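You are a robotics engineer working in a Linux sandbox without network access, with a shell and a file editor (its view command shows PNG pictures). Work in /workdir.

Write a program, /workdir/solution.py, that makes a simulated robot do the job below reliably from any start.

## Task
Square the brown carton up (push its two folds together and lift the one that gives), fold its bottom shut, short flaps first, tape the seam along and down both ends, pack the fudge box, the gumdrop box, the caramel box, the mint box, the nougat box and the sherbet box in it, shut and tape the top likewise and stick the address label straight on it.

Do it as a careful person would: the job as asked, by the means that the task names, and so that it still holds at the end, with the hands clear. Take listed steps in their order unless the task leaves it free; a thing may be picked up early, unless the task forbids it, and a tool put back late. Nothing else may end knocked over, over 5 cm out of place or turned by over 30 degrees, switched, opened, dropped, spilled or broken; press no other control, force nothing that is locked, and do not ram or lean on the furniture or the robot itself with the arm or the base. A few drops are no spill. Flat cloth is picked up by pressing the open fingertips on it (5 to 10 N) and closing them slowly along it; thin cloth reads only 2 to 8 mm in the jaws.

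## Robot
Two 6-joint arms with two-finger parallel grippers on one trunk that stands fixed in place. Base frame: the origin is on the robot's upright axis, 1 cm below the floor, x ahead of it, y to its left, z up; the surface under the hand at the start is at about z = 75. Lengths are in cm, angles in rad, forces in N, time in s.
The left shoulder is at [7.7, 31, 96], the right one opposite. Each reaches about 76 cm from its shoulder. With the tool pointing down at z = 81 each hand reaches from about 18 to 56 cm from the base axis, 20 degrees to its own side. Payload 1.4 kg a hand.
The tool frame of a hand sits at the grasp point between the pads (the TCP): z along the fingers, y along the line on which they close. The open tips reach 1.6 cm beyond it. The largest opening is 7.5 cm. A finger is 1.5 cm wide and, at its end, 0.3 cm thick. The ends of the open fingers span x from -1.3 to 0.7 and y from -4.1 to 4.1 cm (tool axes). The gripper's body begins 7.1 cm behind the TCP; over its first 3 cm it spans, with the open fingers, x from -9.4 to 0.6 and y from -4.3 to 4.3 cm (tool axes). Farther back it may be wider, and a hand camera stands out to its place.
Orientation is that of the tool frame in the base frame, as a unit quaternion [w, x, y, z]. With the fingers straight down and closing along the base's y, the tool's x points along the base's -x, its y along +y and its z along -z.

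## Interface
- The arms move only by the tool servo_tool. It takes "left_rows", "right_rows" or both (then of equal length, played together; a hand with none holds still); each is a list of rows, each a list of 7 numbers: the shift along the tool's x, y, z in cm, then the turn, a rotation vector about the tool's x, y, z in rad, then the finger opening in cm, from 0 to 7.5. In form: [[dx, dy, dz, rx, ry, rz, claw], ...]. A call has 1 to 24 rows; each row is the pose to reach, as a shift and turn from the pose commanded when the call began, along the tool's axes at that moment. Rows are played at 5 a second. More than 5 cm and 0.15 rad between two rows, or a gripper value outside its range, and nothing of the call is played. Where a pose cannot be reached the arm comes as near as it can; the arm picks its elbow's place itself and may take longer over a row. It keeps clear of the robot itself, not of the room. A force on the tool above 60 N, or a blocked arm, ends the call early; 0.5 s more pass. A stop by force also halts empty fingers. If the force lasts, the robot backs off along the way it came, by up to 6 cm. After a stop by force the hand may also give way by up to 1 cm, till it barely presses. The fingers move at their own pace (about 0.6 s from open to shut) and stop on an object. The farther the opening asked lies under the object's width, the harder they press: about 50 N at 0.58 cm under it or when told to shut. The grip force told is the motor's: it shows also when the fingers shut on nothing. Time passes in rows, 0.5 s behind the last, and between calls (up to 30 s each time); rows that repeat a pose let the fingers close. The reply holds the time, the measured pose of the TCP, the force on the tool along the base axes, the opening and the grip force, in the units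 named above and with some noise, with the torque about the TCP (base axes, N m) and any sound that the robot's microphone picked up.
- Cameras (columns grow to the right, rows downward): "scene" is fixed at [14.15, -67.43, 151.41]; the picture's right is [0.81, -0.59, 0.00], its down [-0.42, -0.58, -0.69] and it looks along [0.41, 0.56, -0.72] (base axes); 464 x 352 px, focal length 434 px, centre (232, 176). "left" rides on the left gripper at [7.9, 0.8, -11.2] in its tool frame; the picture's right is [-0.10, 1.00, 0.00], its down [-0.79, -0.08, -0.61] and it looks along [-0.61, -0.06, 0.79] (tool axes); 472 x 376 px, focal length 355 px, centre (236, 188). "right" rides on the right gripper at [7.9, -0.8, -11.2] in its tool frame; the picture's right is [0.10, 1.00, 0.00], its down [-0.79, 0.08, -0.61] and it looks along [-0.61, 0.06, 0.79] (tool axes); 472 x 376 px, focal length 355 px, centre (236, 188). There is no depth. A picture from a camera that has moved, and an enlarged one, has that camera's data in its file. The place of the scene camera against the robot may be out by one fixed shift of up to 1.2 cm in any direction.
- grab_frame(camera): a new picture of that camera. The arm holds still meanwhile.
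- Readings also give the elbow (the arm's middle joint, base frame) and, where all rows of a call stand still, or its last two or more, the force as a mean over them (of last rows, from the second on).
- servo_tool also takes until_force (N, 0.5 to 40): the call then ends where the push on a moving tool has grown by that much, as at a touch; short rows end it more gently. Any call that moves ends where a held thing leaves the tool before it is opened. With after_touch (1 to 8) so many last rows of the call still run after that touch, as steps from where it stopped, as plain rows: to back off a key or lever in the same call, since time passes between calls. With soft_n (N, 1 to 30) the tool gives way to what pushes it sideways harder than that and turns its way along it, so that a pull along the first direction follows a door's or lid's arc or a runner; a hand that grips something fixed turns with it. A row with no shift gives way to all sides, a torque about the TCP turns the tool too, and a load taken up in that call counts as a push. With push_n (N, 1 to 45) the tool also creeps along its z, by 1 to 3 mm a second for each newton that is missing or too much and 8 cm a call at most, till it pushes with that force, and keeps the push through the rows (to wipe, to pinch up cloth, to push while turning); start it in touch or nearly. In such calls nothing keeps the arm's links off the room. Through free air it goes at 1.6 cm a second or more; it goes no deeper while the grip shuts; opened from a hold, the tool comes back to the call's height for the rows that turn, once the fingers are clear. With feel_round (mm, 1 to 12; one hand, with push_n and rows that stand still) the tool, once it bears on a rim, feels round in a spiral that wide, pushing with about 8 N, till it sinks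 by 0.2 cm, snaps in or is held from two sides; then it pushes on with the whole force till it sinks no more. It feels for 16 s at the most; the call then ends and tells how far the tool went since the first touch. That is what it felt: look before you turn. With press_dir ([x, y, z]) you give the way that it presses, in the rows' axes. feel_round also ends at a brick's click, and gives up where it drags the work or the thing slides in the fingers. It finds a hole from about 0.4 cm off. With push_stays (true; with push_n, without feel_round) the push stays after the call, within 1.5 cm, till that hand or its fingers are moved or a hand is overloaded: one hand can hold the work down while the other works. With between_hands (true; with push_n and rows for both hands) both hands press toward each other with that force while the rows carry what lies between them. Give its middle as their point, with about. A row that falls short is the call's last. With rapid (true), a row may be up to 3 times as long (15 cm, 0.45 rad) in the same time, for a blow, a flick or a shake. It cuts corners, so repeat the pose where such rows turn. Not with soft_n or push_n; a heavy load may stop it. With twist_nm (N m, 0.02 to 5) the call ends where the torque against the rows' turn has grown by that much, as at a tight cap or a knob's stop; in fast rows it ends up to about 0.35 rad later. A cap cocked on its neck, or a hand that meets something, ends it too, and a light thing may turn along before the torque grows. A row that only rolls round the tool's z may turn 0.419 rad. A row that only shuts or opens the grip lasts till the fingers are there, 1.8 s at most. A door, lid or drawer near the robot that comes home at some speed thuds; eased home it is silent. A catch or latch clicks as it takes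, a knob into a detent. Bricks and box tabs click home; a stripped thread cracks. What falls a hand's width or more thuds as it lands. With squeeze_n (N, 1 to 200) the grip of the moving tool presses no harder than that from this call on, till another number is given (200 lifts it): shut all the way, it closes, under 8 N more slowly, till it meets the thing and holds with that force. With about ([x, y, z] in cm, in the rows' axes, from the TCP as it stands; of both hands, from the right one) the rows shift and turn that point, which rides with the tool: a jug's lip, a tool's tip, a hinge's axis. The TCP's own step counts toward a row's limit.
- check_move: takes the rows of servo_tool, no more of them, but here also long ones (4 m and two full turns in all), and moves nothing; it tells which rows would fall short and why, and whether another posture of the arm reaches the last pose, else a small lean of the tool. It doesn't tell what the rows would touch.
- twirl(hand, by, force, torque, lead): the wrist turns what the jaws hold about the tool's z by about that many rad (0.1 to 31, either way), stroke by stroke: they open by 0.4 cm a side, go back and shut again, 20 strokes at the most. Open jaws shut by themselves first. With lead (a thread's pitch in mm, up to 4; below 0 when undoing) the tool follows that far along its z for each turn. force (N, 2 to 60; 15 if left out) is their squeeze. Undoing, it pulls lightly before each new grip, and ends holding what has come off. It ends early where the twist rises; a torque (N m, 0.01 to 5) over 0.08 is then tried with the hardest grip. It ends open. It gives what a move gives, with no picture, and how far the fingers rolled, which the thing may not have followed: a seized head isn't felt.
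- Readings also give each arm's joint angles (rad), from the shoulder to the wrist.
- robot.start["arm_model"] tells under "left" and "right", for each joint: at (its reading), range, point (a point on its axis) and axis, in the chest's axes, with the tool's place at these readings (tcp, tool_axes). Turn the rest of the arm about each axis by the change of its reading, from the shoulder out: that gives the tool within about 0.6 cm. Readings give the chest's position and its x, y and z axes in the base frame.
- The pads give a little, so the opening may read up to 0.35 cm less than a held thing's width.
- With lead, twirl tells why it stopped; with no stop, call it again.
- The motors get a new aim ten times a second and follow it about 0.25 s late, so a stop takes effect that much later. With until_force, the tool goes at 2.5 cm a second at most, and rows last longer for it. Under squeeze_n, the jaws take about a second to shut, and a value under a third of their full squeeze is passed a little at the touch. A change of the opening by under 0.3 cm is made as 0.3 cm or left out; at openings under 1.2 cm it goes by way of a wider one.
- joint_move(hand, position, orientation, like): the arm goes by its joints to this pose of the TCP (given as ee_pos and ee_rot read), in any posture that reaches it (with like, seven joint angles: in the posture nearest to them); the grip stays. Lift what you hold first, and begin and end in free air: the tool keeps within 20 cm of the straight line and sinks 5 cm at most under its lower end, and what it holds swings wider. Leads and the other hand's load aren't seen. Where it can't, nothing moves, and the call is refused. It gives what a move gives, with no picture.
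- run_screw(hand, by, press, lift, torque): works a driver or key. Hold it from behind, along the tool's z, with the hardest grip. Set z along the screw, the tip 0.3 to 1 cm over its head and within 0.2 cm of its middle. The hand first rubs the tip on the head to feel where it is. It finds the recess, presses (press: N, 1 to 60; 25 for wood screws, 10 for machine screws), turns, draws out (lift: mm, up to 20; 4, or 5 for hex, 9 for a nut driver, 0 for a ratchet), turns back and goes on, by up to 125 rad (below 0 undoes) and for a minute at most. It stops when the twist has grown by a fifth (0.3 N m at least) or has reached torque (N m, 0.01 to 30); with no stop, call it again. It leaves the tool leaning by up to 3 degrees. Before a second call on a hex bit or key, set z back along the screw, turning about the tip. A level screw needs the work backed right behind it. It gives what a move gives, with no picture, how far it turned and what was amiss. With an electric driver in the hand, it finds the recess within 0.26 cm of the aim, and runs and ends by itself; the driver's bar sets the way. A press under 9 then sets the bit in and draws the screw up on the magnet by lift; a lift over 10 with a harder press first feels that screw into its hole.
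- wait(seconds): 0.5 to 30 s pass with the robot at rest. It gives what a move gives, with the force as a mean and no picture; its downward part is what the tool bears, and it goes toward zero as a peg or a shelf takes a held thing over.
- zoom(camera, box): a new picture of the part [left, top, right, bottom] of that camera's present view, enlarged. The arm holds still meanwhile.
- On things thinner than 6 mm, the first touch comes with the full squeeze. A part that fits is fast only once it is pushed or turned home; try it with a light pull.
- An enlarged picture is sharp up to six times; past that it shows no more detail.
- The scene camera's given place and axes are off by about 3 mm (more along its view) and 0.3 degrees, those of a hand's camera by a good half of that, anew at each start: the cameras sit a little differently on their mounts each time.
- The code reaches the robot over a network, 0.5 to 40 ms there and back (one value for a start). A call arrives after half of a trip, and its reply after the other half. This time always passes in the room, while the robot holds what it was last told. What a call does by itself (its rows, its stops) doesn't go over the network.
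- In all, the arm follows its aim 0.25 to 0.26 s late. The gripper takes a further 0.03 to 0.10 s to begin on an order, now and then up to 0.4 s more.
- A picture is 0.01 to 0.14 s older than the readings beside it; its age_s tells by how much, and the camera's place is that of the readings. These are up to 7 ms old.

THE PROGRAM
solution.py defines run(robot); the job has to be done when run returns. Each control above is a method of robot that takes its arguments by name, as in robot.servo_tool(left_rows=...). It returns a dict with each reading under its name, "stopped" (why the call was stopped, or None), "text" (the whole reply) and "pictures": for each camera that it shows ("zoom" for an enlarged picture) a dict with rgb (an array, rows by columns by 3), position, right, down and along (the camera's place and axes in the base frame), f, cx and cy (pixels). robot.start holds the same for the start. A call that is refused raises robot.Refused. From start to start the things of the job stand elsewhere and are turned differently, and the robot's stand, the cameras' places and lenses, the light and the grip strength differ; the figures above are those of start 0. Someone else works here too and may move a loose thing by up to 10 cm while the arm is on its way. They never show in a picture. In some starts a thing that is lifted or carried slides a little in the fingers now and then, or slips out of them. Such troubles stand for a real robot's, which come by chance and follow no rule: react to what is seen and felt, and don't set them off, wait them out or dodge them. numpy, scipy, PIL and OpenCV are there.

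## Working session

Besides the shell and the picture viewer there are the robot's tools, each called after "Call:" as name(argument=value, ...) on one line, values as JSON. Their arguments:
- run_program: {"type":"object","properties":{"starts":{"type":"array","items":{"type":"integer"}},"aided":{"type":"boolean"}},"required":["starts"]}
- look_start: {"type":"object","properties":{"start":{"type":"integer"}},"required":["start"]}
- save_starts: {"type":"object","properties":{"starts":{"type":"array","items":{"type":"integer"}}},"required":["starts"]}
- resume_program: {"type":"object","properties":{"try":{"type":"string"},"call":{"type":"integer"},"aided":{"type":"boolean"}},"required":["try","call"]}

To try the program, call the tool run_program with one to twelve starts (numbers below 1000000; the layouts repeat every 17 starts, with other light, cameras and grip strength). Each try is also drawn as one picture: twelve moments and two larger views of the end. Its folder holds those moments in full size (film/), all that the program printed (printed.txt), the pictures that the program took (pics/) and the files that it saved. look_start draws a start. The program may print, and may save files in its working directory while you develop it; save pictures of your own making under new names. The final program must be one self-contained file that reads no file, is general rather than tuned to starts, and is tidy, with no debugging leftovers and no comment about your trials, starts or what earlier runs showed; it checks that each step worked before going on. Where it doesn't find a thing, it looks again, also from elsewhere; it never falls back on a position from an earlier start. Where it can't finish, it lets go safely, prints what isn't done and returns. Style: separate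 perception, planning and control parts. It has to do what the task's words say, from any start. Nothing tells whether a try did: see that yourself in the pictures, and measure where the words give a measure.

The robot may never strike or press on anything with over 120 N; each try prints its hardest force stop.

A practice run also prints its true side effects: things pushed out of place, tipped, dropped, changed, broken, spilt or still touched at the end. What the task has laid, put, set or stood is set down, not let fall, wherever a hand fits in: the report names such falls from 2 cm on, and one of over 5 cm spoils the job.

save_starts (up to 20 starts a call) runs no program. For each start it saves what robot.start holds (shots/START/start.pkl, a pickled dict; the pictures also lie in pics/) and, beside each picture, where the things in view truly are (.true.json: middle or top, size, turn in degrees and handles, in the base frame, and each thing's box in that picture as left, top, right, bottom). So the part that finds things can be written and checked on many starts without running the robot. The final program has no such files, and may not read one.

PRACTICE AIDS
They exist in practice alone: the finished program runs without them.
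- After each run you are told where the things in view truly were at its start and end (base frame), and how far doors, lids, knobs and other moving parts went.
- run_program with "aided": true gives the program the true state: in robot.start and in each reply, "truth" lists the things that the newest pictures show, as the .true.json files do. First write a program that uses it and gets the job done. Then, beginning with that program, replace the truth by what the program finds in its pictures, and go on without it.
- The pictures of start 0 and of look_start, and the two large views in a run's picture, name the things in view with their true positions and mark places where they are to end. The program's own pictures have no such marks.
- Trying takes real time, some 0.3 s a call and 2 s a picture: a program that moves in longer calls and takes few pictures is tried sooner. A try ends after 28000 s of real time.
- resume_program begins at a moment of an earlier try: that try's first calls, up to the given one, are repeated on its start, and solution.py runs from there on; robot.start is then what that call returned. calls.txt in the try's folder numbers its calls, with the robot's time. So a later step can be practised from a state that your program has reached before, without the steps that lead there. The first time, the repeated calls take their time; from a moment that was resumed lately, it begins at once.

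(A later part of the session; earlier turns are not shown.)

```bash
cd /workdir && cat src/g_*.py
```

```text
# =============================================================================================
# Planning: where to work, and how to take hold of each thing
# =============================================================================================

def from_above(tools, height):
    """Paths that come straight down to the tool poses."""
    return np.stack([shift(z=height) @ tools, tools], -3)


def gun_grasp(hanging):
    """The tool in the gun's frame: plainly from above, or the other way round so that the gun can hang."""
    return shift(10, 0, -0.8) @ (rot_y(165) @ rot_z(180) if hanging else rot_y(175))


def gun_load(grasp):
    return np.c_[apply(inverse(grasp), Gun.BALLS[:, :3]), Gun.BALLS[:, 3]]


def gun_on_seam(carton, along, up, dip):
    """The gun's pose with its roller at this place in the seam's plane; at a dip of 90 it hangs plumb."""
    return carton.frame @ shift(along, 0, up) @ rot_x(90) @ rot_z(-dip) @ pose(-Gun.ROLLER)


TAB = 5.7                           # how far the tape goes down each end
FIRST_DIP, LAST_DIP = 98, 46


def plan_work_spot(arms, place, upright):
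    """Where the carton stands on the table and the gun can go along all of its seam.

    The seam points just past the left shoulder, so that the left arm can reach along the gun's far side.
    """
    shoulder = place_of(arms['left'].base)
    x, y, past = grid(np.arange(40, 53, 1), np.arange(-20, 15, 1.5), [1, 3, 5, 8])
    yaw = bearing([x - shoulder[0], y - shoulder[1]]) + past
    spots = Carton(x, y, place.table, yaw, place.carton.scale, corner=90, lying=False, other_end_shut=upright)
    wall, grasp = spots.end + Gun.ROLLER_RADIUS, gun_grasp(hanging=True)
    stations = ((wall + 4, -TAB, FIRST_DIP), (wall + 2, 3, FIRST_DIP), (0, 3, 75), (-wall, 3, LAST_DIP), (-wall, 1 - TAB, LAST_DIP + 1))
    paths = np.stack([gun_on_seam(spots, along, spots.top + up, dip) @ grasp for along, up, dip in stations], 1)
    room = room_of(place, place.carton, place.gun, *place.boxes.values())
    ground = spots.patch((-12.5, 12.5), (-9, 9))
    merit = (rate_paths(arms['right'], paths, room, 2.2, 0, gun_load(grasp)) - 0.02 * np.abs(past - 5)
             + 0.06 * np.minimum(place.inside_edges(ground).min(1), 1.5)
             + 0.04 * np.minimum(distance_to([place.label, place.board], ground).min(1), 8))
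    merit -= 0.08 * np.maximum(norm((spots.place - shoulder)[:, :2]), 45) if upright else 0.004 * np.hypot(x - 42, y + 7)
    return spots.moved_to(spots.frame[best_of(merit, 'tape the carton anywhere on the table')])


def plan_gun_rest(arm, place, spot):
    """Where the gun can lie out of the way, turned so that either grasp reaches it."""
    x, y, yaw = grid(np.arange(12, 42, 2), np.arange(-76, -44, 2), np.arange(0, 80, 6))
    guns = replace(place.gun, x=x, y=y, yaw=yaw)
    room = room_of(place, place.gun)
    comfort = np.minimum(*(rate_paths(arm, from_above(guns.own_frame @ gun_grasp(hanging), 11), room, OPEN)
                           for hanging in (False, True)))
    ground = np.concatenate([guns.patch((0, 13), (-1, 1)), guns.patch((14, 31), (-4.5, 7.5))], 1)
    merit = (comfort + 0.1 * np.minimum(place.inside_edges(guns.patch((11, 27), (-2, 5))).min(1), 5)
             + 0.1 * np.minimum(distance_to(place.things(place.gun), ground).min(1), 4)
             + 0.015 * np.minimum(norm(ground - spot.point(14, 0, 0)).min(1), 22)
             - 0.004 * norm(guns.point(15, 0, 0) - place.gun.point(15, 0, 0)))
    return guns.moved_to(guns.frame[best_of(merit, 'lay the tape gun down within reach')])


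def plan_squaring_spot(place, spot):
    """Where to slide the flat carton, with room at both folds for a finger."""
    carton = place.carton
    x, y, yaw = grid(np.arange(38, 52, 1.5), np.arange(-22, 12, 2), np.arange(-100, -74, 5))
    ways = [replace(carton, x=carton.x + part * (x - carton.x), y=carton.y + part * (y - carton.y),
                    yaw=carton.yaw + part * (yaw - carton.yaw)) for part in (0.2, 0.5, 0.8, 1)]
    fixed, goals = [place.label, place.gun, place.board], ways[-1]
    space = [distance_to(fixed, way.patch((-21, 21), (-14, 14))).min(1) for way in ways]
    merit = (np.minimum(np.min(space, 0), 2) + np.minimum(space[-1], 4)
             + np.minimum(distance_to(fixed, goals.point(22, 0, 1.5)), 7)
             + np.minimum(place.inside_edges(goals.patch((-21, 4), (-14, 14))).min(1), 0)
             - 0.1 * np.hypot(x - spot.x + 1, y - spot.y) - 0.05 * np.abs(yaw + 87))
    return goals.moved_to(goals.frame[merit.argmax()])


def plan_rolling_spot(place, spot):
    """Where the carton comes to lie when it has been drawn back and rolled away from the robot."""
    x, y, yaw = grid(np.arange(38, 56), np.arange(-10, 11, 2), np.arange(-85, -29, 5))
    goals = replace(spot, x=x, y=y, yaw=yaw, lying=True, other_end_shut=True)
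    ground = goals.patch((-12.5, 12.5), (-26, 9.5))
    space = np.min([distance_to([place.label, place.board], ground).min(1), PEDESTAL.distance(ground + 9 * UP).min(1),
                    place.inside_edges(goals.patch((-11, 11), (-9.5, -9))).min(1)], 0)
    merit = np.minimum(space, 2.5) - 0.03 * np.abs(yaw - spot.yaw + 18) - 0.1 * np.hypot(x - spot.x - 2, y - spot.y - 7)
    return goals.moved_to(goals.frame[merit.argmax()])


def fold_touch(carton, hand, pitch, corner=0., up=0., out=0.):
    """A fingertip at the lying carton's left fold, or at its right one as that swings up to `corner`."""
    half = (carton.length + carton.width * cos(carton.corner)) / 2
    along = -half - CARD - out if hand == 'left' else carton.length - half + carton.width * cos(corner) + 2 * CARD + out
    height = up + (hand == 'right') * carton.width * sin(corner)
    lean = np.maximum(28, 0.75 * (corner - 40)) if hand == 'left' else 15 + np.clip(0.1 * (corner - 20), 0, 7)
    return fingertip_at(carton.point(along, 0, height), carton.frame @ rot_y(-lean) @ rot_z(90) @ rot_y(180 - pitch))


def straddling_gap(corner):
    """Past the upright, the fingers open with the fold, so that their pads do not lock it."""
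    return 6.6 * sin(max(corner, 104) / 2)


def fold_straddle(carton, pitch, corner, up, out=0.):
    """The open fingers astride the raised right fold, with one tip at each of the walls that meet there."""
    lean, gap = min(38, 90 - corner / 2), straddling_gap(corner)
    slope, drop = max(corner, 90 - lean), gap * sin(lean)
    fold = carton.length / 2 + carton.width * (cos(corner) - cos(carton.corner) / 2) + CARD
    along = fold - max(drop - up, 0) * cos(slope) / sin(slope) - gap / 2 * cos(lean)
    height = carton.width * sin(corner) + 2 * CARD - drop / 2
    return fingertip_at(carton.point(along + out, 0, height + up), carton.frame @ rot_y(lean) @ rot_z(90) @ rot_y(180 - pitch))


def plan_straddle(arm, carton, stations, room):
    pitches = np.arange(-10, 51, 5)
    paths = np.stack([fold_straddle(carton, pitches, *station) for station in stations], 1)
    return paths[best_of(rate_paths(arm, paths, room, 6) - 0.003 * np.abs(pitches - 5), 'reach the carton\'s fold')]


def plan_fold_pitch(arm, hand, cartons, corners, room):
    """The forward pitch at which a hand keeps its fold within reach."""
    pitches = np.arange(-10, 51, 5)
    paths = np.stack([fold_touch(carton, hand, pitches, corner, up, 1.5)
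                      for carton in cartons for corner in corners for up in (4, 0.5)], 1)
    return pitches[best_of(rate_paths(arm, paths, room, 0) - 0.003 * np.abs(pitches - 15), 'reach the carton\'s fold')]


def flap_pinch(carton, name, along, slant, flip, depth, angle=None):
    """The tool with its pads on both faces of a flap, the fingers slanting along its crease."""
    return carton.flap_frame(name, angle) @ shift(along, 0, carton.flap - depth) @ rot_y(180 - slant) @ rot_z(flip)


PINCH_GAP = 4.5


def plan_pinch(arm, name, states, room, middling=0.004):
    """Poses of a pinch that holds a flap through states of the carton; the first and last are clear of it.

    A state is a pair: a motion of the whole carton, and the carton that it is applied to.
    """
    half = states[0][1].span(name) / 2 - 2.5
    along, slant, flip, depth = grid(np.linspace(-half, half, 9), np.arange(-80, 81, 8), [0, 180], [1.2, 2.2])
    pinches = [motion @ flap_pinch(carton, name, along, slant, flip, depth) for motion, carton in states]
    rooms = []
    for motion, carton in states:
        blocks = [Block(motion @ block.frame, block.half) for block in carton.blocks()]
        flap = blocks.pop(4 + FLAPS.index(name))
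        rooms.append(room.plus(blocks, [flap]))
    comfort, ends = rate_paths(arm, np.stack(pinches, 1), rooms, 0, 0), []
    for end in (0, -1):
        (motion, carton), flap = states[end], rooms[end].grasped[-1]
        below = (pinches[end][:, :3, :3] @ FINGER_BALLS[:, :3].T).swapaxes(1, 2) @ -flap.frame[:3, 2] + FINGER_BALLS[:, 3]
        ends.append(motion @ flap_pinch(carton, name, along, slant, flip, -1.2 - below.max(1)))
        comfort = np.minimum(comfort, rate_paths(arm, np.stack([ends[-1], pinches[end]], 1), rooms[end], PINCH_GAP, 0) + 0.05)
    best = best_of(comfort - middling * np.abs(along) - 0.001 * np.abs(slant) + 0.06 * depth, 'pinch the flap')
    return np.array([tools[best] for tools in (ends[0], *pinches, ends[1])])


def folding(carton, name, angle):
    """States of the carton while one flap is folded to the angle."""
    return [(np.eye(4), replace(carton, **{name: now})) for now in np.linspace(getattr(carton, name), angle, 5)]


def standing_up(lying, goal, bend):
    """States of a lying carton that is lifted by its upper flap, set on an edge, and tipped upright at the goal."""
    upright, half_width = replace(lying, lying=False), lying.width / 2 + CARD
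    first = lying.frame @ shift(y=lying.flap / 2 - lying.rim / 2)
    last = goal.frame @ shift(y=-half_width)
    states = [(np.eye(4), replace(lying, F=-bend))]
    for tilt, part, lift in ((75, 0, 1), (60, 0.15, 2.5), (50, 0.6, 2.5), (43, 1, 2), (43, 1, -0.2), (30, 1, -0.2),
                             (15, 1, -0.1), (0, 1, 0)):
        tipped = rot_x(tilt) @ shift(y=half_width)
        swing = min(0, apply(tipped, [0, half_width, lying.rim])[1])
        motion = blend(first, last, part) @ shift(0, -swing, lift) @ tipped
        states.append((motion @ inverse(upright.frame), replace(upright, F=-bend * tilt / 90)))
    return states


def rolling(carton, goal):
    """Motions that tilt a standing carton onto its far edge, draw it back, and lay it over that edge at the goal."""
    first, last = carton.frame @ shift(y=carton.width / 2 + CARD), goal.frame @ shift(y=-carton.top / 2)
    stages = [(0, 0, 0), (10, 0, 0), (10, 1, 0), *((tilt, 1, -0.9) for tilt in (28, 44, 60, 75, 90))]
    return [blend(first, last, part) @ shift(z=lift) @ rot_x(-tilt) @ inverse(first) for tilt, part, lift in stages]


ROLLING_SQUEEZE = 14


def plan_roll(arm, hand, carton, goal, room):
    """Poses of the fingertip on this hand's end wall; the first and last are clear of it.

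    It is so far to the near side that the carton's own weight turns it about the two fingertips.
    """
    motions = rolling(carton, goal)
    frames, rooms = [], []
    for motion, out in [(motions[0], 3), *((motion, 0) for motion in motions), (motions[-1], 3)]:
        moved = motion @ carton.frame
        frames.append(pose(apply(moved, [SIDE[hand] * (carton.end + out), -5, 14])) @ rot_z(bearing(moved[:3, 0])))
        rooms.append(room.plus(Block(motion @ block.frame, block.half) for block in carton.blocks()))
    return plan_touch(arm, frames, rooms, -SIDE[hand] * ROLLING_SQUEEZE * X, slippery=True)


def box_grasps(box, along, pitch, flip, roll=0, skew=0):
    """Tool poses in the box's frame, with the fingertips just over the table and the pads about `along` the box."""
    up = max(0.2, box.size[2] - 3.2) + 0.9 * np.abs(sin(pitch)) + 4 * np.abs(sin(roll))
    tip = shift(along, 0, up) @ rot_z(flip + skew) @ shift(-1.2 * sin(pitch)) @ rot_x(roll) @ rot_y(180 + pitch)
    return tip @ pose(-FINGERTIP)


def box_load(box, in_tool):
    """Balls that cover a box whose frame has this pose in the tool's."""
    radius = box.size[2] / 2
    return np.c_[apply(in_tool, rectangle(*np.abs(box.size[:2] - 2 * radius)) + radius * UP), np.full(4, radius + 0.3)]


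def rate_picks(arm, box, room):
    """The grasps that can be had: their values, the pose that gets each, and its comfort.

    The hand may come a little askew, as the closing fingers turn the box straight.
    """
    along, pitch, flip = grid(np.linspace(-1, 1, 7) * (box.size[0] / 2 - 1.5), np.arange(-78, 79, 6), [0, 180])
    roll, skew = grid([0, -10, 10], [0, -8, 8, -16, 16, -24, 24])
    picks = box.frame @ box_grasps(box, along[:, None], pitch[:, None], flip[:, None], roll, skew)
    comfort = rate_paths(arm, from_above(picks.reshape(-1, 4, 4), 5), room.plus(grasped=box.blocks()), OPEN, 0)
    comfort = comfort.reshape(picks.shape[:2]) - 0.012 * np.abs(roll) - 0.0003 * skew ** 2
    comfort[np.abs(along)[:, None] + 2.5 * np.abs(sin(skew)) > box.size[0] / 2 - 1.3] = -np.inf
    usable = np.flatnonzero(np.isfinite(comfort).any(1))
    return (np.array([along, pitch, flip])[:, usable], picks[usable, comfort[usable].argmax(1)],
            (comfort.max(1) - 0.03 * along ** 2 - 0.001 * np.abs(pitch))[usable])


def plan_transfer(arm, box, goals, merits, room, goal_room, release):
    """The index of the best goal frame, and the poses at which to take the box and to set it down there."""
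    grasps, picks, comfort = rate_picks(arm, box, room)
    puts = goals[:, None] @ box_grasps(box, *grasps)
    ease = rate_paths(arm, from_above(puts.reshape(-1, 4, 4), 5), goal_room, release, 0).reshape(puts.shape[:2])
    goal, grasp = np.unravel_index(best_of(ease + merits[:, None] + comfort, 'move the box'), ease.shape)
    return goal, picks[grasp], puts[goal, grasp]


def busy_ground(*areas):
    """Points that cover the areas, each given as a carton and limits in its frame."""
    return np.vstack([carton.patch(along, across) for carton, along, across in areas])


def free_spots(box, place, busy, carton):
    """Frames at the left hand's side that are clear of the busy ground and of the standing carton, with their merits.

    The outermost are best, as they leave room for more boxes.
    """
    x, y, turn = grid(np.arange(20, 62, 1.5), np.arange(14, 66, 1.5), np.arange(-180, 180, 22.5))
    boxes = replace(box, x=x, y=y, table=place.table, yaw=bearing([x - 6, y - 30]) + turn)
    space = distance_to(place.things(box), boxes.patch((-4, 4), (-4, 4), 4)).min(1)
    apart = np.minimum(cdist(boxes.place, busy).min(1) - 4.5, distance_to([carton], boxes.place) - 9)
    reach = np.hypot(x - 6, y - 30)
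    merit = 0.08 * np.minimum(space, 2.5) + 0.005 * np.minimum(apart, 22) - 0.015 * np.abs(reach - np.clip(reach, 27, 47))
    merit[(space < 0.7) | (apart < 0) | (place.inside_edges(boxes.place) < 5)] = -np.inf
    best = np.concatenate([np.flatnonzero(turn == value)[np.argsort(-merit[turn == value])[:60:3]] for value in set(turn)])
    return boxes.frame[best], (merit - 0.4 * sin(turn) ** 2)[best]


def handover_spots(box, carton):
    """Frames on the flat carton where the left hand can take the box over, and the merit of each."""
    along, across, turn = grid([-15, -10, -5], [-5, 0, 5], np.arange(-180, 180, 22.5))
    x, y, top = carton.point(along, across, 3 * CARD).T
    boxes = replace(box, x=x, y=y, table=top, yaw=bearing([x - 6, y - 30]) + turn)
    return boxes.frame, -0.3 * sin(turn) ** 2 - 0.01 * np.hypot(x - 6, y - 30)


def plan_drag(arm, box, place):
    """Where to draw a box that is too far away, and the poses of the fingertip on its top."""
    heading, far = grid(np.arange(-60, 61, 10), [5, 7, 9])
    toward = bearing([6 - box.x, 30 - box.y]) + heading
    goals = replace(box, x=box.x + far * cos(toward), y=box.y + far * sin(toward))
    space = distance_to(place.things(box), goals.patch((-4, 4), (-3, 3))).min(1)
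    goal = box.moved_to(goals.frame[np.argmax(far * cos(heading) + 4 * np.minimum(space, 3))])
    frames = [pose(stop.point(0, 0, box.size[2] + up)) for stop, up in ((box, 4), (box, 0), (goal, 0), (goal, 4))]
    return goal, plan_touch(arm, frames, room_of(place, box), -6 * UP)


def plan_flap_push(arm, hand, name, states, rooms, across=0.):
    """Poses in which a shut fingertip hovers before a short flap, and then has it in each later state of the carton."""
    frames = [states[0].flap_frame(name, getattr(states[0], name) - 22)] + [state.flap_frame(name) for state in states[1:]]
    points = [apply(frame, [0, -0.35, 6.6]) + states[0].way(0, across, 0) for frame in frames]
    return plan_stroke(arm, points, [room.plus(state.blocks()) for room, state in zip(rooms, states)],
                       states[0].way(-0.5 * SIDE[hand], 0, -1))


def plan_flap_press(arm, carton, name, room):
    """Poses in which the open fingers come astride a creased flap, and the outer one's pad takes it down."""
    along, lean, pitch, flip = grid([0, -2.5, -5], np.arange(-35, 31, 5), np.arange(-50, 51, 5), [0, 180])
    axes, now = (carton.hinge(name) @ rot_x(-lean) @ rot_y(180 - pitch))[:, :3, :3], getattr(carton, name)
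    stations = [(now - 16, 11), (now - 15, 7.3), *np.linspace((now - 3, 7.3), (90, 5.8), 5), (45, 11)]
    paths = np.stack([pose(apply(carton.flap_frame(name, angle), [0, -CARD / 2, out]) + carton.way(along, 0, 0), axes)
                      @ shift(y=PINCH_GAP / 2) @ rot_z(flip) @ pose(-FINGERTIP) for angle, out in stations], 1)
    comfort = rate_paths(arm, paths, room.plus(carton.blocks(name + 'LR')), PINCH_GAP, 4)
    return paths[best_of(comfort - 0.004 * np.abs(lean) - 0.002 * np.abs(pitch) + 0.01 * along, 'press the flap down')]


def plan_seam_hold(arm, carton, room):
    """The open fingers with one tip on each shut long flap, near the left end."""
    along, pitch, skew, flip = grid([-6, -7.5, -9], np.arange(0, 51, 5), [0, -10, 10, -20, 20], [0, 180])
    tools = fingertip_at(carton.point(along, 0, carton.top), carton.frame @ rot_z(skew) @ rot_y(180 - pitch) @ rot_z(flip))
    comfort = rate_paths(arm, from_above(tools, 7), room, OPEN)
    return tools[best_of(comfort - 0.003 * np.abs(pitch - 25) - 0.004 * np.abs(skew), 'hold the flaps down')]


def packing_place(carton, box):
    """The next box as it is to lie, in the carton's frame.

    The right end takes two stacks of two, and the two lowest boxes go before them. The left end stays
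    empty, so that its flap can be pushed far in.
    """
    count, (length, width, _) = len(carton.contents), box.size
    side = (1, -1, -1, 1, 1, -1)[count]
    right_end = carton.length / 2 - 0.5
    if count in (1, 3):
        right_end -= carton.contents[0].size[0] + (0.9 if side > 0 else 0.3)
    packed = replace(box, x=right_end - length / 2, y=side * (width / 2 + 0.6), table=2 * CARD, yaw=0)
    if count < 4:
        return packed
    under = carton.contents[1 - side]
    return replace(packed, x=packed.x - 0.4, y=under.y, table=under.table + under.size[2])


def plan_entry(arm, carton, put, room, gap):
    """Poses that lead from above the open flaps down to just over the pose at which a box is set down."""
    local = inverse(carton.frame) @ put
    along, across, pitch = grid(np.arange(-1, 5) - local[0, 3], [0.5, 0.8], np.arange(-15, 41, 5))
    rise = carton.rim + carton.flap + 4.5 - local[2, 3]
    paths = np.stack([carton.frame @ pose(place_of(local) + part * vec(along, -across * local[1, 3], rise))
                      @ rot_y(-pitch * part ** 2) @ pose(axes=local[:3, :3]) for part in np.linspace(1, 0.15, 7)], 1)
    comfort = rate_paths(arm, paths, room, gap, 0) + rate_paths(arm, paths[:, :-2], room, 0)
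    return paths[best_of(comfort - 0.002 * np.abs(pitch), 'get into the carton')]


LABEL_FREE = 9.5        # how much of the label sticks out of the fingers
LABEL_PIN = 4.4         # from its middle to where it is pressed on first


def label_pinch(face, tilt, slant, flip):
    """The tool with a label's end between its pads, bent up by the tilt."""
    tip = fingertip_at(vec(0, -1.6 * sin(slant), 0), rot_z(slant) @ rot_y(90) @ rot_z(90 + flip))
    return face @ shift(Label.LENGTH / 2 - LABEL_FREE) @ rot_y(tilt) @ tip


def peeling(label, pinch, heights):
    """The pinch at these heights over a label, whose far end stays in place until it hangs free."""
    ahead = LABEL_FREE - np.sqrt(LABEL_FREE ** 2 - np.minimum(heights, 0.65 * LABEL_FREE) ** 2)
    return pose(label.way(ahead, 0, heights)) @ pinch


def plan_labelling(arms, place):
    """The label as it is to lie beside the seam, the right hand's pinch at the feeder and there, and the left one's pin."""
    label, carton = place.label, place.carton
    tilt, slant, flip, turn, half = grid([20, 25, 30, 35], np.arange(-60, 61, 7.5), [0, 180], [0, 180], [-1, 1])
    x, y, _ = carton.point(0, half * 0.24 * carton.width, 0).T
    goals = Label(x, y, place.table, carton.yaw + turn, height=carton.top)
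    picks, puts = label_pinch(label.face, tilt, slant, flip), label_pinch(goals.face, tilt, slant, flip)
    paths = [np.stack([end @ shift(z=-4), end, shift(z=8) @ end], 1) for end in (picks, shift(z=0.8) @ puts)]
    rooms = room_of(place, label).plus(label.blocks()[:1]), room_of(place)
    comfort = np.minimum(*(rate_paths(arms['right'], path, room, 0) for path, room in zip(paths, rooms)))
    merit = np.minimum(comfort, 0.15) - 0.006 * tilt - 0.002 * np.abs(slant)
    while True:
        best = best_of(merit, 'bring the label onto the carton')
        room = replace(room_of(place), balls=arms['right'].swept(paths[1][best, :2], 2))
        with contextlib.suppress(NoWay):
            pin, = plan_touch(arms['left'], [goals.face[best] @ shift(LABEL_PIN)], room, -8 * UP, slippery=True)
            return goals.moved_to(goals.frame[best]), picks[best], puts[best], pin
        merit[best] = -np.inf
```

```bash
cd /workdir && sed -n 1,400p src/j_*.py
```

```text
# =============================================================================================
# The job
# =============================================================================================

class Worker:
    """What all steps share: the workplace, the hands and eyes, and ways to try a thing again."""

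    def __init__(self, robot):
        self.place = Workplace()
        self.hands = Hands(robot)
        self.eyes = Eyes(self.hands, self.place)
        self.spot = self.packing_spot = None

    def room(self, *without):
        return room_of(self.place, *without)

    def room_for(self, hand, *without):
        """The room with the other arm in it, if that has to stay where it is."""
        other = OTHER[hand]
        return replace(self.room(*without), balls=self.hands.balls(other) if self.hands.busy(other) else ())

    def give_way(self, hand, tools):
        """Take an idle hand out of the way of the other one's poses."""
        hands = self.hands
        if not hands.busy(hand) and Room(0, balls=hands.balls(hand)).apart(*hands.arm[OTHER[hand]].swept(tools)).min() < 6:
            hands.travel(hand, ASIDE[hand], self.room())

    def until(self, done, act, look=lambda: None, tries=3):
        """Act and look until the check is met; after trouble, let go and begin again from what is then seen."""
        trouble = None
        for _ in range(tries):
            if done():
                return
            try:
                act()
            except Trouble as caught:
                trouble = caught
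                print(f'Trying again: {trouble}')
                self.let_go()
            look()
        if not done():
            raise trouble or Trouble('it did not work in several tries')

    def shape(self, done, act, **spread):
        """The same for work on the carton; `spread` tells which of its measures may turn out otherwise."""
        self.until(lambda: done(self.place.carton), act, lambda: self.eyes.look_at_carton(**spread))

    def persist(self, act):
        """The same for an action that checks itself; gives its result."""
        results = []
        self.until(lambda: results, lambda: results.append(act()))
        return results[0]

    def let_go(self, which=HANDS):
        """Stop pushing, open the fingers and draw the hands back. A hand that still carries something keeps it."""
        hands = self.hands
        for hand in which:
            if hands.load[hand] is None:
                with contextlib.suppress(Trouble):
                    hands.move(**{hand: hands.tool(hand)})
                    if hands.opening(hand) > 0.1 or hands.pinching[hand]:
                        hands.grip(**{hand: min(OPEN, hands.opening(hand) + 3)})
                    hands.draw_back(hand, 6, UP - 2 * hands.tool(hand)[:3, 2])
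                hands.pinching[hand] = hands.holding_down[hand] = False

    def hold_down(self, tool, force, gap, height):
        """Come down from the height with the left hand, and keep pressing at this pose."""
        hands = self.hands
        hands.grip(left=gap)
        hands.travel('left', shift(z=height) @ tool, self.room())
        hands.move(left=shift(z=height - 0.5) @ tool)
        tool = pose(place_of(tool - hands.tool('left')) * [1, 1, 0]) @ tool
        hands.holding_down['left'] = True
        hands.move(left=[hands.pressing('left', shift(z=part * height) @ tool, -share * force * UP)
                         for part, share in ((0.5, 0), (0, 0.4), (0, 1))], step=1)

    def lift_off(self, hand, tool, height):
        """Stop holding something down at this pose."""
        self.hands.move(**{hand: tool}, step=2)
        self.hands.draw_back(hand, height, UP - 0.4 * tool[:3, 2])
        self.hands.holding_down[hand] = False

    def survey(self):
        self.eyes.survey()
        self.spot, self.packing_spot = (plan_work_spot(self.hands.arm, self.place, upright) for upright in (False, True))

    def clear_hands(self):
        for hand in HANDS:
            self.hands.travel(hand, REST[hand], self.room())


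class BoxHandler(Worker):
    """Moves the boxes of sweets."""
    SQUEEZE = 12        # the boxes are of thin card

    def room_round(self, box):
        """The light carton gets a wide berth, as a mere brush would shift it or bend a flap."""
        carton = self.place.carton
        return self.room(box, carton).plus(carton.blocks(), spare=0 if carton.lying else 1.8)

    def take_box(self, name, hand, pick):
        hands, box = self.hands, self.place.boxes[name]
        hands.travel(OTHER[hand], REST[OTHER[hand]], self.room())
        hands.grip(**{hand: OPEN})
        hands.travel(hand, shift(z=5) @ pick, self.room())
        hands.move(**{hand: shift(z=3.5) @ pick})
        lag = place_of(shift(z=3.5) @ pick - hands.tool(hand))
        if not self.eyes.still_there(hand, box, lambda view: like_box(view, name, box.place)):
            raise Trouble(f'the {name} box has been moved')
        hands.move(**{hand: pose(lag) @ pick}, step=1.2)
        hands.grip(self.SQUEEZE, **{hand: 0})
        hands.move(**{hand: shift(z=5) @ pick}, step=1.2)
        if abs(hands.opening(hand) - box.size[1]) > 1:
            hands.move(**{hand: pick}, step=1.2)
            raise Trouble(f'the {name} box is not well in the hand')

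    @contextlib.contextmanager
    def carrying_box(self, name, hand, pick, load):
        """After trouble on the way the box is put back or, if it has slipped out, expected under the hand."""
        hands, box = self.hands, self.place.boxes[name]
        self.take_box(name, hand, pick)
        hands.load[hand] = load
        try:
            yield
        except Trouble:
            if hands.holds(hand):
                hands.travel(hand, shift(z=5) @ pick, self.room(box), step=3)
                hands.move(**{hand: pick}, step=1.2)
            else:
                x, y, _ = place_of(hands.tool(hand))
                self.place.boxes[name] = replace(box, x=x, y=y, table=self.place.table)
            hands.load[hand] = None
            raise
        hands.load[hand] = None

    def move_box(self, name, hand, goals, merits):
        hands, place, box = self.hands, self.place, self.place.boxes[name]
        room = self.room_round(box)
        index, pick, put = plan_transfer(hands.arm[hand], box, goals, merits, room, room, OPEN)
        with self.carrying_box(name, hand, pick, box_load(box, inverse(put) @ goals[index])):
            hands.travel(hand, shift(z=5) @ put, self.room(box), step=3)
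            hands.move(**{hand: put}, step=1.2)
        place.boxes[name] = replace(box.moved_to(goals[index]), table=goals[index][2, 3])
        hands.grip(**{hand: OPEN})
        hands.move(**{hand: shift(z=5) @ put})

    def drag_box(self, name, hand):
        hands, box = self.hands, self.place.boxes[name]
        goal, (hover, first, last, clear) = plan_drag(hands.arm[hand], box, self.place)
        hands.travel(OTHER[hand], REST[OTHER[hand]], self.room())
        hands.grip(**{hand: 0})
        hands.travel(hand, hover, self.room())
        pull = 3 * unit(goal.place - box.place)
        hands.move(**{hand: [first, hands.pressing(hand, first, -6 * UP), hands.pressing(hand, last, pull - 6 * UP)]}, step=0.8)
        self.place.boxes[name] = goal
        hands.move(**{hand: [last, clear]}, step=1.2)

    def fetch_box(self, name, busy):
        """Bring a box to where the left hand reaches it well or, failing that, a stage nearer."""
        place, box = self.place, self.eyes.look_at_box(name)
        with contextlib.suppress(NoWay):
            return self.move_box(name, 'left', *free_spots(box, place, busy, self.packing_spot))
        if place.carton.lying:
            with contextlib.suppress(NoWay):
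                return self.move_box(name, 'right', *handover_spots(box, place.carton))
        with contextlib.suppress(NoWay):
            return self.drag_box(name, 'left')
        return self.drag_box(name, 'right')

    def lies_well(self, name, busy):
        box = self.place.boxes[name]
        room = self.room(box, self.place.carton).plus(self.packing_spot.blocks(), spare=3.5)
        (_, pitch, _), _, comfort = rate_picks(self.hands.arm['left'], box, room)
        return distance_to([box], busy).min() > 0 and box.table < self.place.table + CARD and (comfort[np.abs(pitch) < 50] > 0.05).any()

    def gather_boxes(self):
        """Take the boxes off the ground that the carton will need, and bring them within the left hand's reach."""
        place, goal = self.place, plan_squaring_spot(self.place, self.spot)
        ways = [place.carton.moved_to(blend(place.carton.frame, goal.frame, part)) for part in (0, 0.3, 0.6, 1)]
        busy = busy_ground(*((way, (-21, 21), (-14.5, 14.5)) for way in ways[1:]), *((way, (-25, -21), (-5, 3)) for way in ways),
                           (goal, (-25, 5), (-16, 16)), (self.spot, (-21, 19), (-14, 14)),
                           (plan_rolling_spot(place, self.spot), (-14, 14), (-26, 11)), self.packing_area())
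        for name in sorted(BOXES, key=lambda name: norm(place.boxes[name].place - place_of(self.hands.arm['left'].base))):
            self.until(lambda: self.lies_well(name, busy), lambda: self.fetch_box(name, busy), tries=6)

    def packing_area(self):
        return self.packing_spot, (-20, 19), (-14, 11)


class Packer(BoxHandler):
    """Puts the boxes into the carton with the left hand."""

    def plan_packing(self, box, packed):
        """The hand leans toward the middle, as the open fingers are wider than the box."""
        arm, carton = self.hands.arm['left'], self.place.carton
        release, panels = box.size[1] + 0.8, carton.blocks()[:8]
        tilt, turn = grid([-6, -3, 0, 3, 6, 9, 12], [0, 180])
        goals = (carton.frame @ packed.frame @ shift(z=0.3 + 0.07 * np.abs(tilt))
                 @ rot_x(7 * np.sign(packed.y)) @ rot_y(tilt) @ rot_z(turn))
        room, entrance = (self.room(box, carton).plus(panels[::2], spare=0.2).plus(panels[1::2], spare=vec(0, spare, 0.3))
                          for spare in ((0.7, 1) if packed.x < 3 else (2, 2)))
        index, pick, put = plan_transfer(arm, box, goals, -0.006 * np.abs(tilt), self.room_round(box), room, release)
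        load = box_load(box, inverse(put) @ goals[index])
        return pick, load, plan_entry(arm, carton, put, entrance, release), put

    def pack_box(self, name):
        hands, place = self.hands, self.place
        box = self.eyes.look_at_box(name)
        packed = packing_place(place.carton, box)
        try:
            pick, load, entry, put = self.plan_packing(box, packed)
        except NoWay:
            self.fetch_box(name, busy_ground(self.packing_area()))
            return
        with self.carrying_box(name, 'left', pick, load):
            hands.travel('left', entry[0], self.room(box), step=3)
            hands.move(left=entry[1:], step=1.5)
            put = pose(place_of(entry[-1] - hands.tool('left')) * [1, 1, 0.5]) @ put
            hands.move(left=put, step=0.8)
        place.boxes[name] = replace(box.moved_to(place.carton.frame @ packed.frame), table=place.table + packed.table)
        hands.grip(left=hands.opening('left') + 1)
        hands.move(left=[shift(z=2) @ put, *entry[-2::-1]], step=2)

    def pack(self, name):
        place = self.place
        self.until(lambda: place.carton.holds(place.boxes[name]), lambda: self.pack_box(name), tries=6)
        box = place.boxes.pop(name)
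        place.carton = replace(place.carton, contents=(*place.carton.contents, packing_place(place.carton, box)))
        self.eyes.look_at_carton(['left'], x=1, y=1, yaw=3)


class GunHandler(Worker):
    """Takes up the tape gun and lays it down."""
    grasp = gun_home = gun_rest = None

    def bearing_gun(self, gun_pose, force=np.zeros(3)):
        """The pose to aim at so that the sagging arm has the gun here and pushes with its roller."""
        in_tool = inverse(self.grasp)
        return self.hands.arm['right'].exerting(gun_pose @ self.grasp, (Gun.WEIGHT * UP, apply(in_tool, Gun.WEIGHT_AT)),
                                                (force, apply(in_tool, Gun.ROLLER)))

    def take_gun(self, hanging):
        hands = self.hands
        hands.grip(right=OPEN)
        gun, self.grasp = self.eyes.look_at_gun(), gun_grasp(hanging)
        pick = gun.own_frame @ self.grasp
        hands.travel('right', shift(z=8) @ pick, self.room())
        hands.move(right=shift(z=5) @ pick)
        if not self.eyes.still_there('right', gun, like_gun):
            raise Trouble('the tape gun has been moved')
        hands.move(right=pose(place_of(shift(z=5) @ pick - hands.tool('right'))) @ pick, step=1.5)
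        hands.grip(right=0)
        if not 1.4 < hands.opening('right') < 2.8:
            raise Trouble('the tape gun is not well in the hand')
        hands.move(right=[self.bearing_gun(shift(z=up) @ gun.own_frame) for up in (1, 10)], step=1)
        hands.load['right'], self.place.gun = gun_load(self.grasp), None

    def lay_gun(self, gun):
        hands = self.hands
        hands.travel('right', self.bearing_gun(shift(z=10) @ gun.own_frame), self.room(), step=3)
        hands.move(right=[self.bearing_gun(shift(z=1) @ gun.own_frame), gun.own_frame @ self.grasp], step=1)
        hands.grip(right=6)
        hands.load['right'], self.place.gun = None, gun
        hands.move(right=shift(z=9) @ gun.own_frame @ self.grasp)

    @contextlib.contextmanager
    def carrying_gun(self, hanging, goal):
        """Take up the gun, and lay it at the goal afterwards, also after trouble."""
        hands = self.hands
        self.persist(lambda: self.take_gun(hanging))
        try:
            yield
            self.lay_gun(goal)
        except Trouble:
            self.let_go(['left'])
            if hands.load['right'] is not None and hands.holds('right'):
                hands.draw_back('right', 8, UP)
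                self.lay_gun(goal)
            elif not self.place.gun:
                hands.load['right'], self.place.gun = None, goal.moved_to(hands.tool('right') @ inverse(self.grasp))
            raise

    def move_gun(self, goal):
        with self.carrying_gun(False, goal):
            pass

    def ready_gun(self):
        """Turn the gun aside so that it can be gripped for taping."""
        self.gun_home = self.eyes.look_at_gun()
        self.gun_rest = plan_gun_rest(self.hands.arm['right'], self.place, self.spot)
        self.persist(lambda: self.move_gun(self.gun_rest))

    def return_gun(self):
        self.persist(lambda: self.move_gun(self.gun_home))


class Erector(BoxHandler):
    """Squares the carton, stands it up and turns it over."""

    def squeeze_folds(self, carton, pitches, force, corner=0.):
        """Aims for both hands that push the two folds toward each other."""
        tools = {'left': fold_touch(carton, 'left', pitches['left'], corner, -0.5),
                 'right': fold_touch(carton, 'right', pitches['right'], corner, -0.5 - 2.5 * ramp(corner, 25, 90))}
        way = unit(place_of(tools['right'] - tools['left']))
        forces = {'left': force * carton.way(1, 0, 0) - 2 * UP, 'right': -force * way}
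        return {hand: self.hands.pressing(hand, tools[hand], forces[hand]) for hand in HANDS}

    def go_to_folds(self, cartons, corners):
        hands, carton = self.hands, self.place.carton
        room = self.room(carton)
        pitches = {hand: plan_fold_pitch(hands.arm[hand], hand, cartons, corners, room) for hand in HANDS}
        hands.grip(left=0, right=0)
        for hand in HANDS:
            hands.travel(hand, fold_touch(carton, hand, pitches[hand], corners[0], 4, 1.5), self.room())
        hands.move(**{hand: fold_touch(carton, hand, pitches[hand], corners[0], -0.5, 1.5) for hand in HANDS}, step=1.2)
        return pitches

    def slide_flat(self, goal):
        hands, carton = self.hands, self.place.carton
        pitches = self.go_to_folds([carton, goal], [0])
        aims = [self.squeeze_folds(carton.moved_to(blend(carton.frame, goal.frame, part)), pitches, 7)
                for part in np.linspace(0, 1, 6)]
        hands.move(**{hand: [aim[hand] for aim in aims] for hand in HANDS}, step=0.8)
        self.place.carton = carton.moved_to(goal.frame)
        hands.move(**{hand: [fold_touch(goal, hand, pitches[hand], 0, up, 1.5) for up in (0, 4)] for hand in HANDS},
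                   step=1.2)

    def unfold(self):
        """Push the folds together, lift the right one as it gives, and lead it up until the walls stand."""
        hands, carton = self.hands, self.place.carton
        corner = carton.corner if carton.corner > 8 else 0
        pitches = self.go_to_folds([carton], [corner, 45, 90])
        hands.move(**self.squeeze_folds(carton, pitches, 4 if corner else 8, corner), step=1)
        if not corner:
            corner, spans = 32, []
            for force in range(8, 42, 3):
                hands.move(**self.squeeze_folds(carton, pitches, force, corner), step=1)
                spans.append(norm(hands.fingertip('left') - hands.fingertip('right')) + 0.06 * force)
                if spans[-1] < min(spans[0] - 0.6, carton.length + carton.width + 1):
                    break
        aims = [self.squeeze_folds(carton, pitches, 4, now) for now in np.linspace(corner + 3, 94, 7)]
        hands.move(**{hand: [aim[hand] for aim in aims] for hand in HANDS}, step=1.2)
        hands.wait(4)
        hands.move(right=[self.squeeze_folds(carton, pitches, 0, now)['right'] for now in (85, 70, 55)], step=1.2)
        self.place.carton = carton.opened_to(50)
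        hands.draw_back('left', 5)
        hands.draw_back('right', 5, carton.way(1, 0, 1))

    def overbend(self):
        """Lean the walls so far over that they spring back to square.

        The left hand keeps the carton from sliding until the right one can do so by pressing down on it.
        """
        hands, carton = self.hands, self.place.carton
        rising, leaning = np.linspace(carton.corner, 104, 4), (104, 114, 124, 136)
        stations = [(carton.corner, 3, 3), *((corner, 1.3) for corner in rising), *((corner, 0) for corner in leaning), (88, 3, 3)]
        hover, *tools, clear = plan_straddle(hands.arm['right'], carton, stations, self.room(carton))
        pitch = plan_fold_pitch(hands.arm['left'], 'left', [carton], [104], self.room(carton))
        hands.grip(left=0, right=straddling_gap(carton.corner))
        hands.travel('left', fold_touch(carton, 'left', pitch, 104, 3, 2.5), self.room())
        hands.move(left=[fold_touch(carton, 'left', pitch, 104, up, 0.3) for up in (1, -0.7)], step=1.2)
        hands.travel('right', hover, self.room())
        hands.move(right=[hands.pressing('right', tool, carton.way(-3, 0, -press))
                          for tool, press in zip(tools, (0, 0, 0, 0, 10))], step=1)
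        self.place.carton = carton.opened_to(104)
        hands.draw_back('left', 8, carton.way(-1, 0, 0.7))
        hands.travel('left', ASIDE['left'], self.room())
        for tool, corner in zip(tools[5:], leaning[1:]):
            hands.gap['right'] = straddling_gap(corner)
            hands.move(right=hands.pressing('right', tool, carton.way(-1.5, 0, -10)), step=1)
        hands.wait(7)
        hands.move(right=[*tools[:4:-1], clear], step=1.2)
        self.place.carton = carton.opened_to(90)

    def square_up(self):
        goal = plan_squaring_spot(self.place, self.spot)
        self.eyes.look_at_carton(x=3, y=3)
        self.shape(lambda carton: carton.is_near(goal, 2.5, 7), lambda: self.slide_flat(goal), x=3, y=3)
        self.shape(lambda carton: carton.corner > 28, self.unfold, corner=15, y=3)
        self.shape(lambda carton: carton.corner > 84, self.overbend, corner=10, y=3)

    def take_flap(self, hand, tools):
        """Begin a planned pinch; gives the poses that remain."""
        hands = self.hands
        self.give_way(OTHER[hand], tools)
        hands.grip(**{hand: PINCH_GAP})
        hands.travel(hand, tools[0], self.room())
        hands.move(**{hand: tools[1]}, step=1.5)
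        hands.pinch(hand)
        return tools[2:]

    def stand_up(self, goal):
        """Take the upper flap that faces the robot, and roll the carton onto its far end."""
        hands, carton = self.hands, self.place.carton
        states = standing_up(carton, goal, 30)
        _, first, *tools, clear = plan_pinch(hands.arm['left'], 'F', states, self.room(carton), 0.03)
        hands.travel('right', ASIDE['right'], self.room())
        hands.grip(left=6)
        bent, straight = (place_of(state.flap_frame('F') @ shift(z=carton.flap - 1.5)) for state in (states[0][1], carton))
        astride = pose(straight - bent) @ first
```

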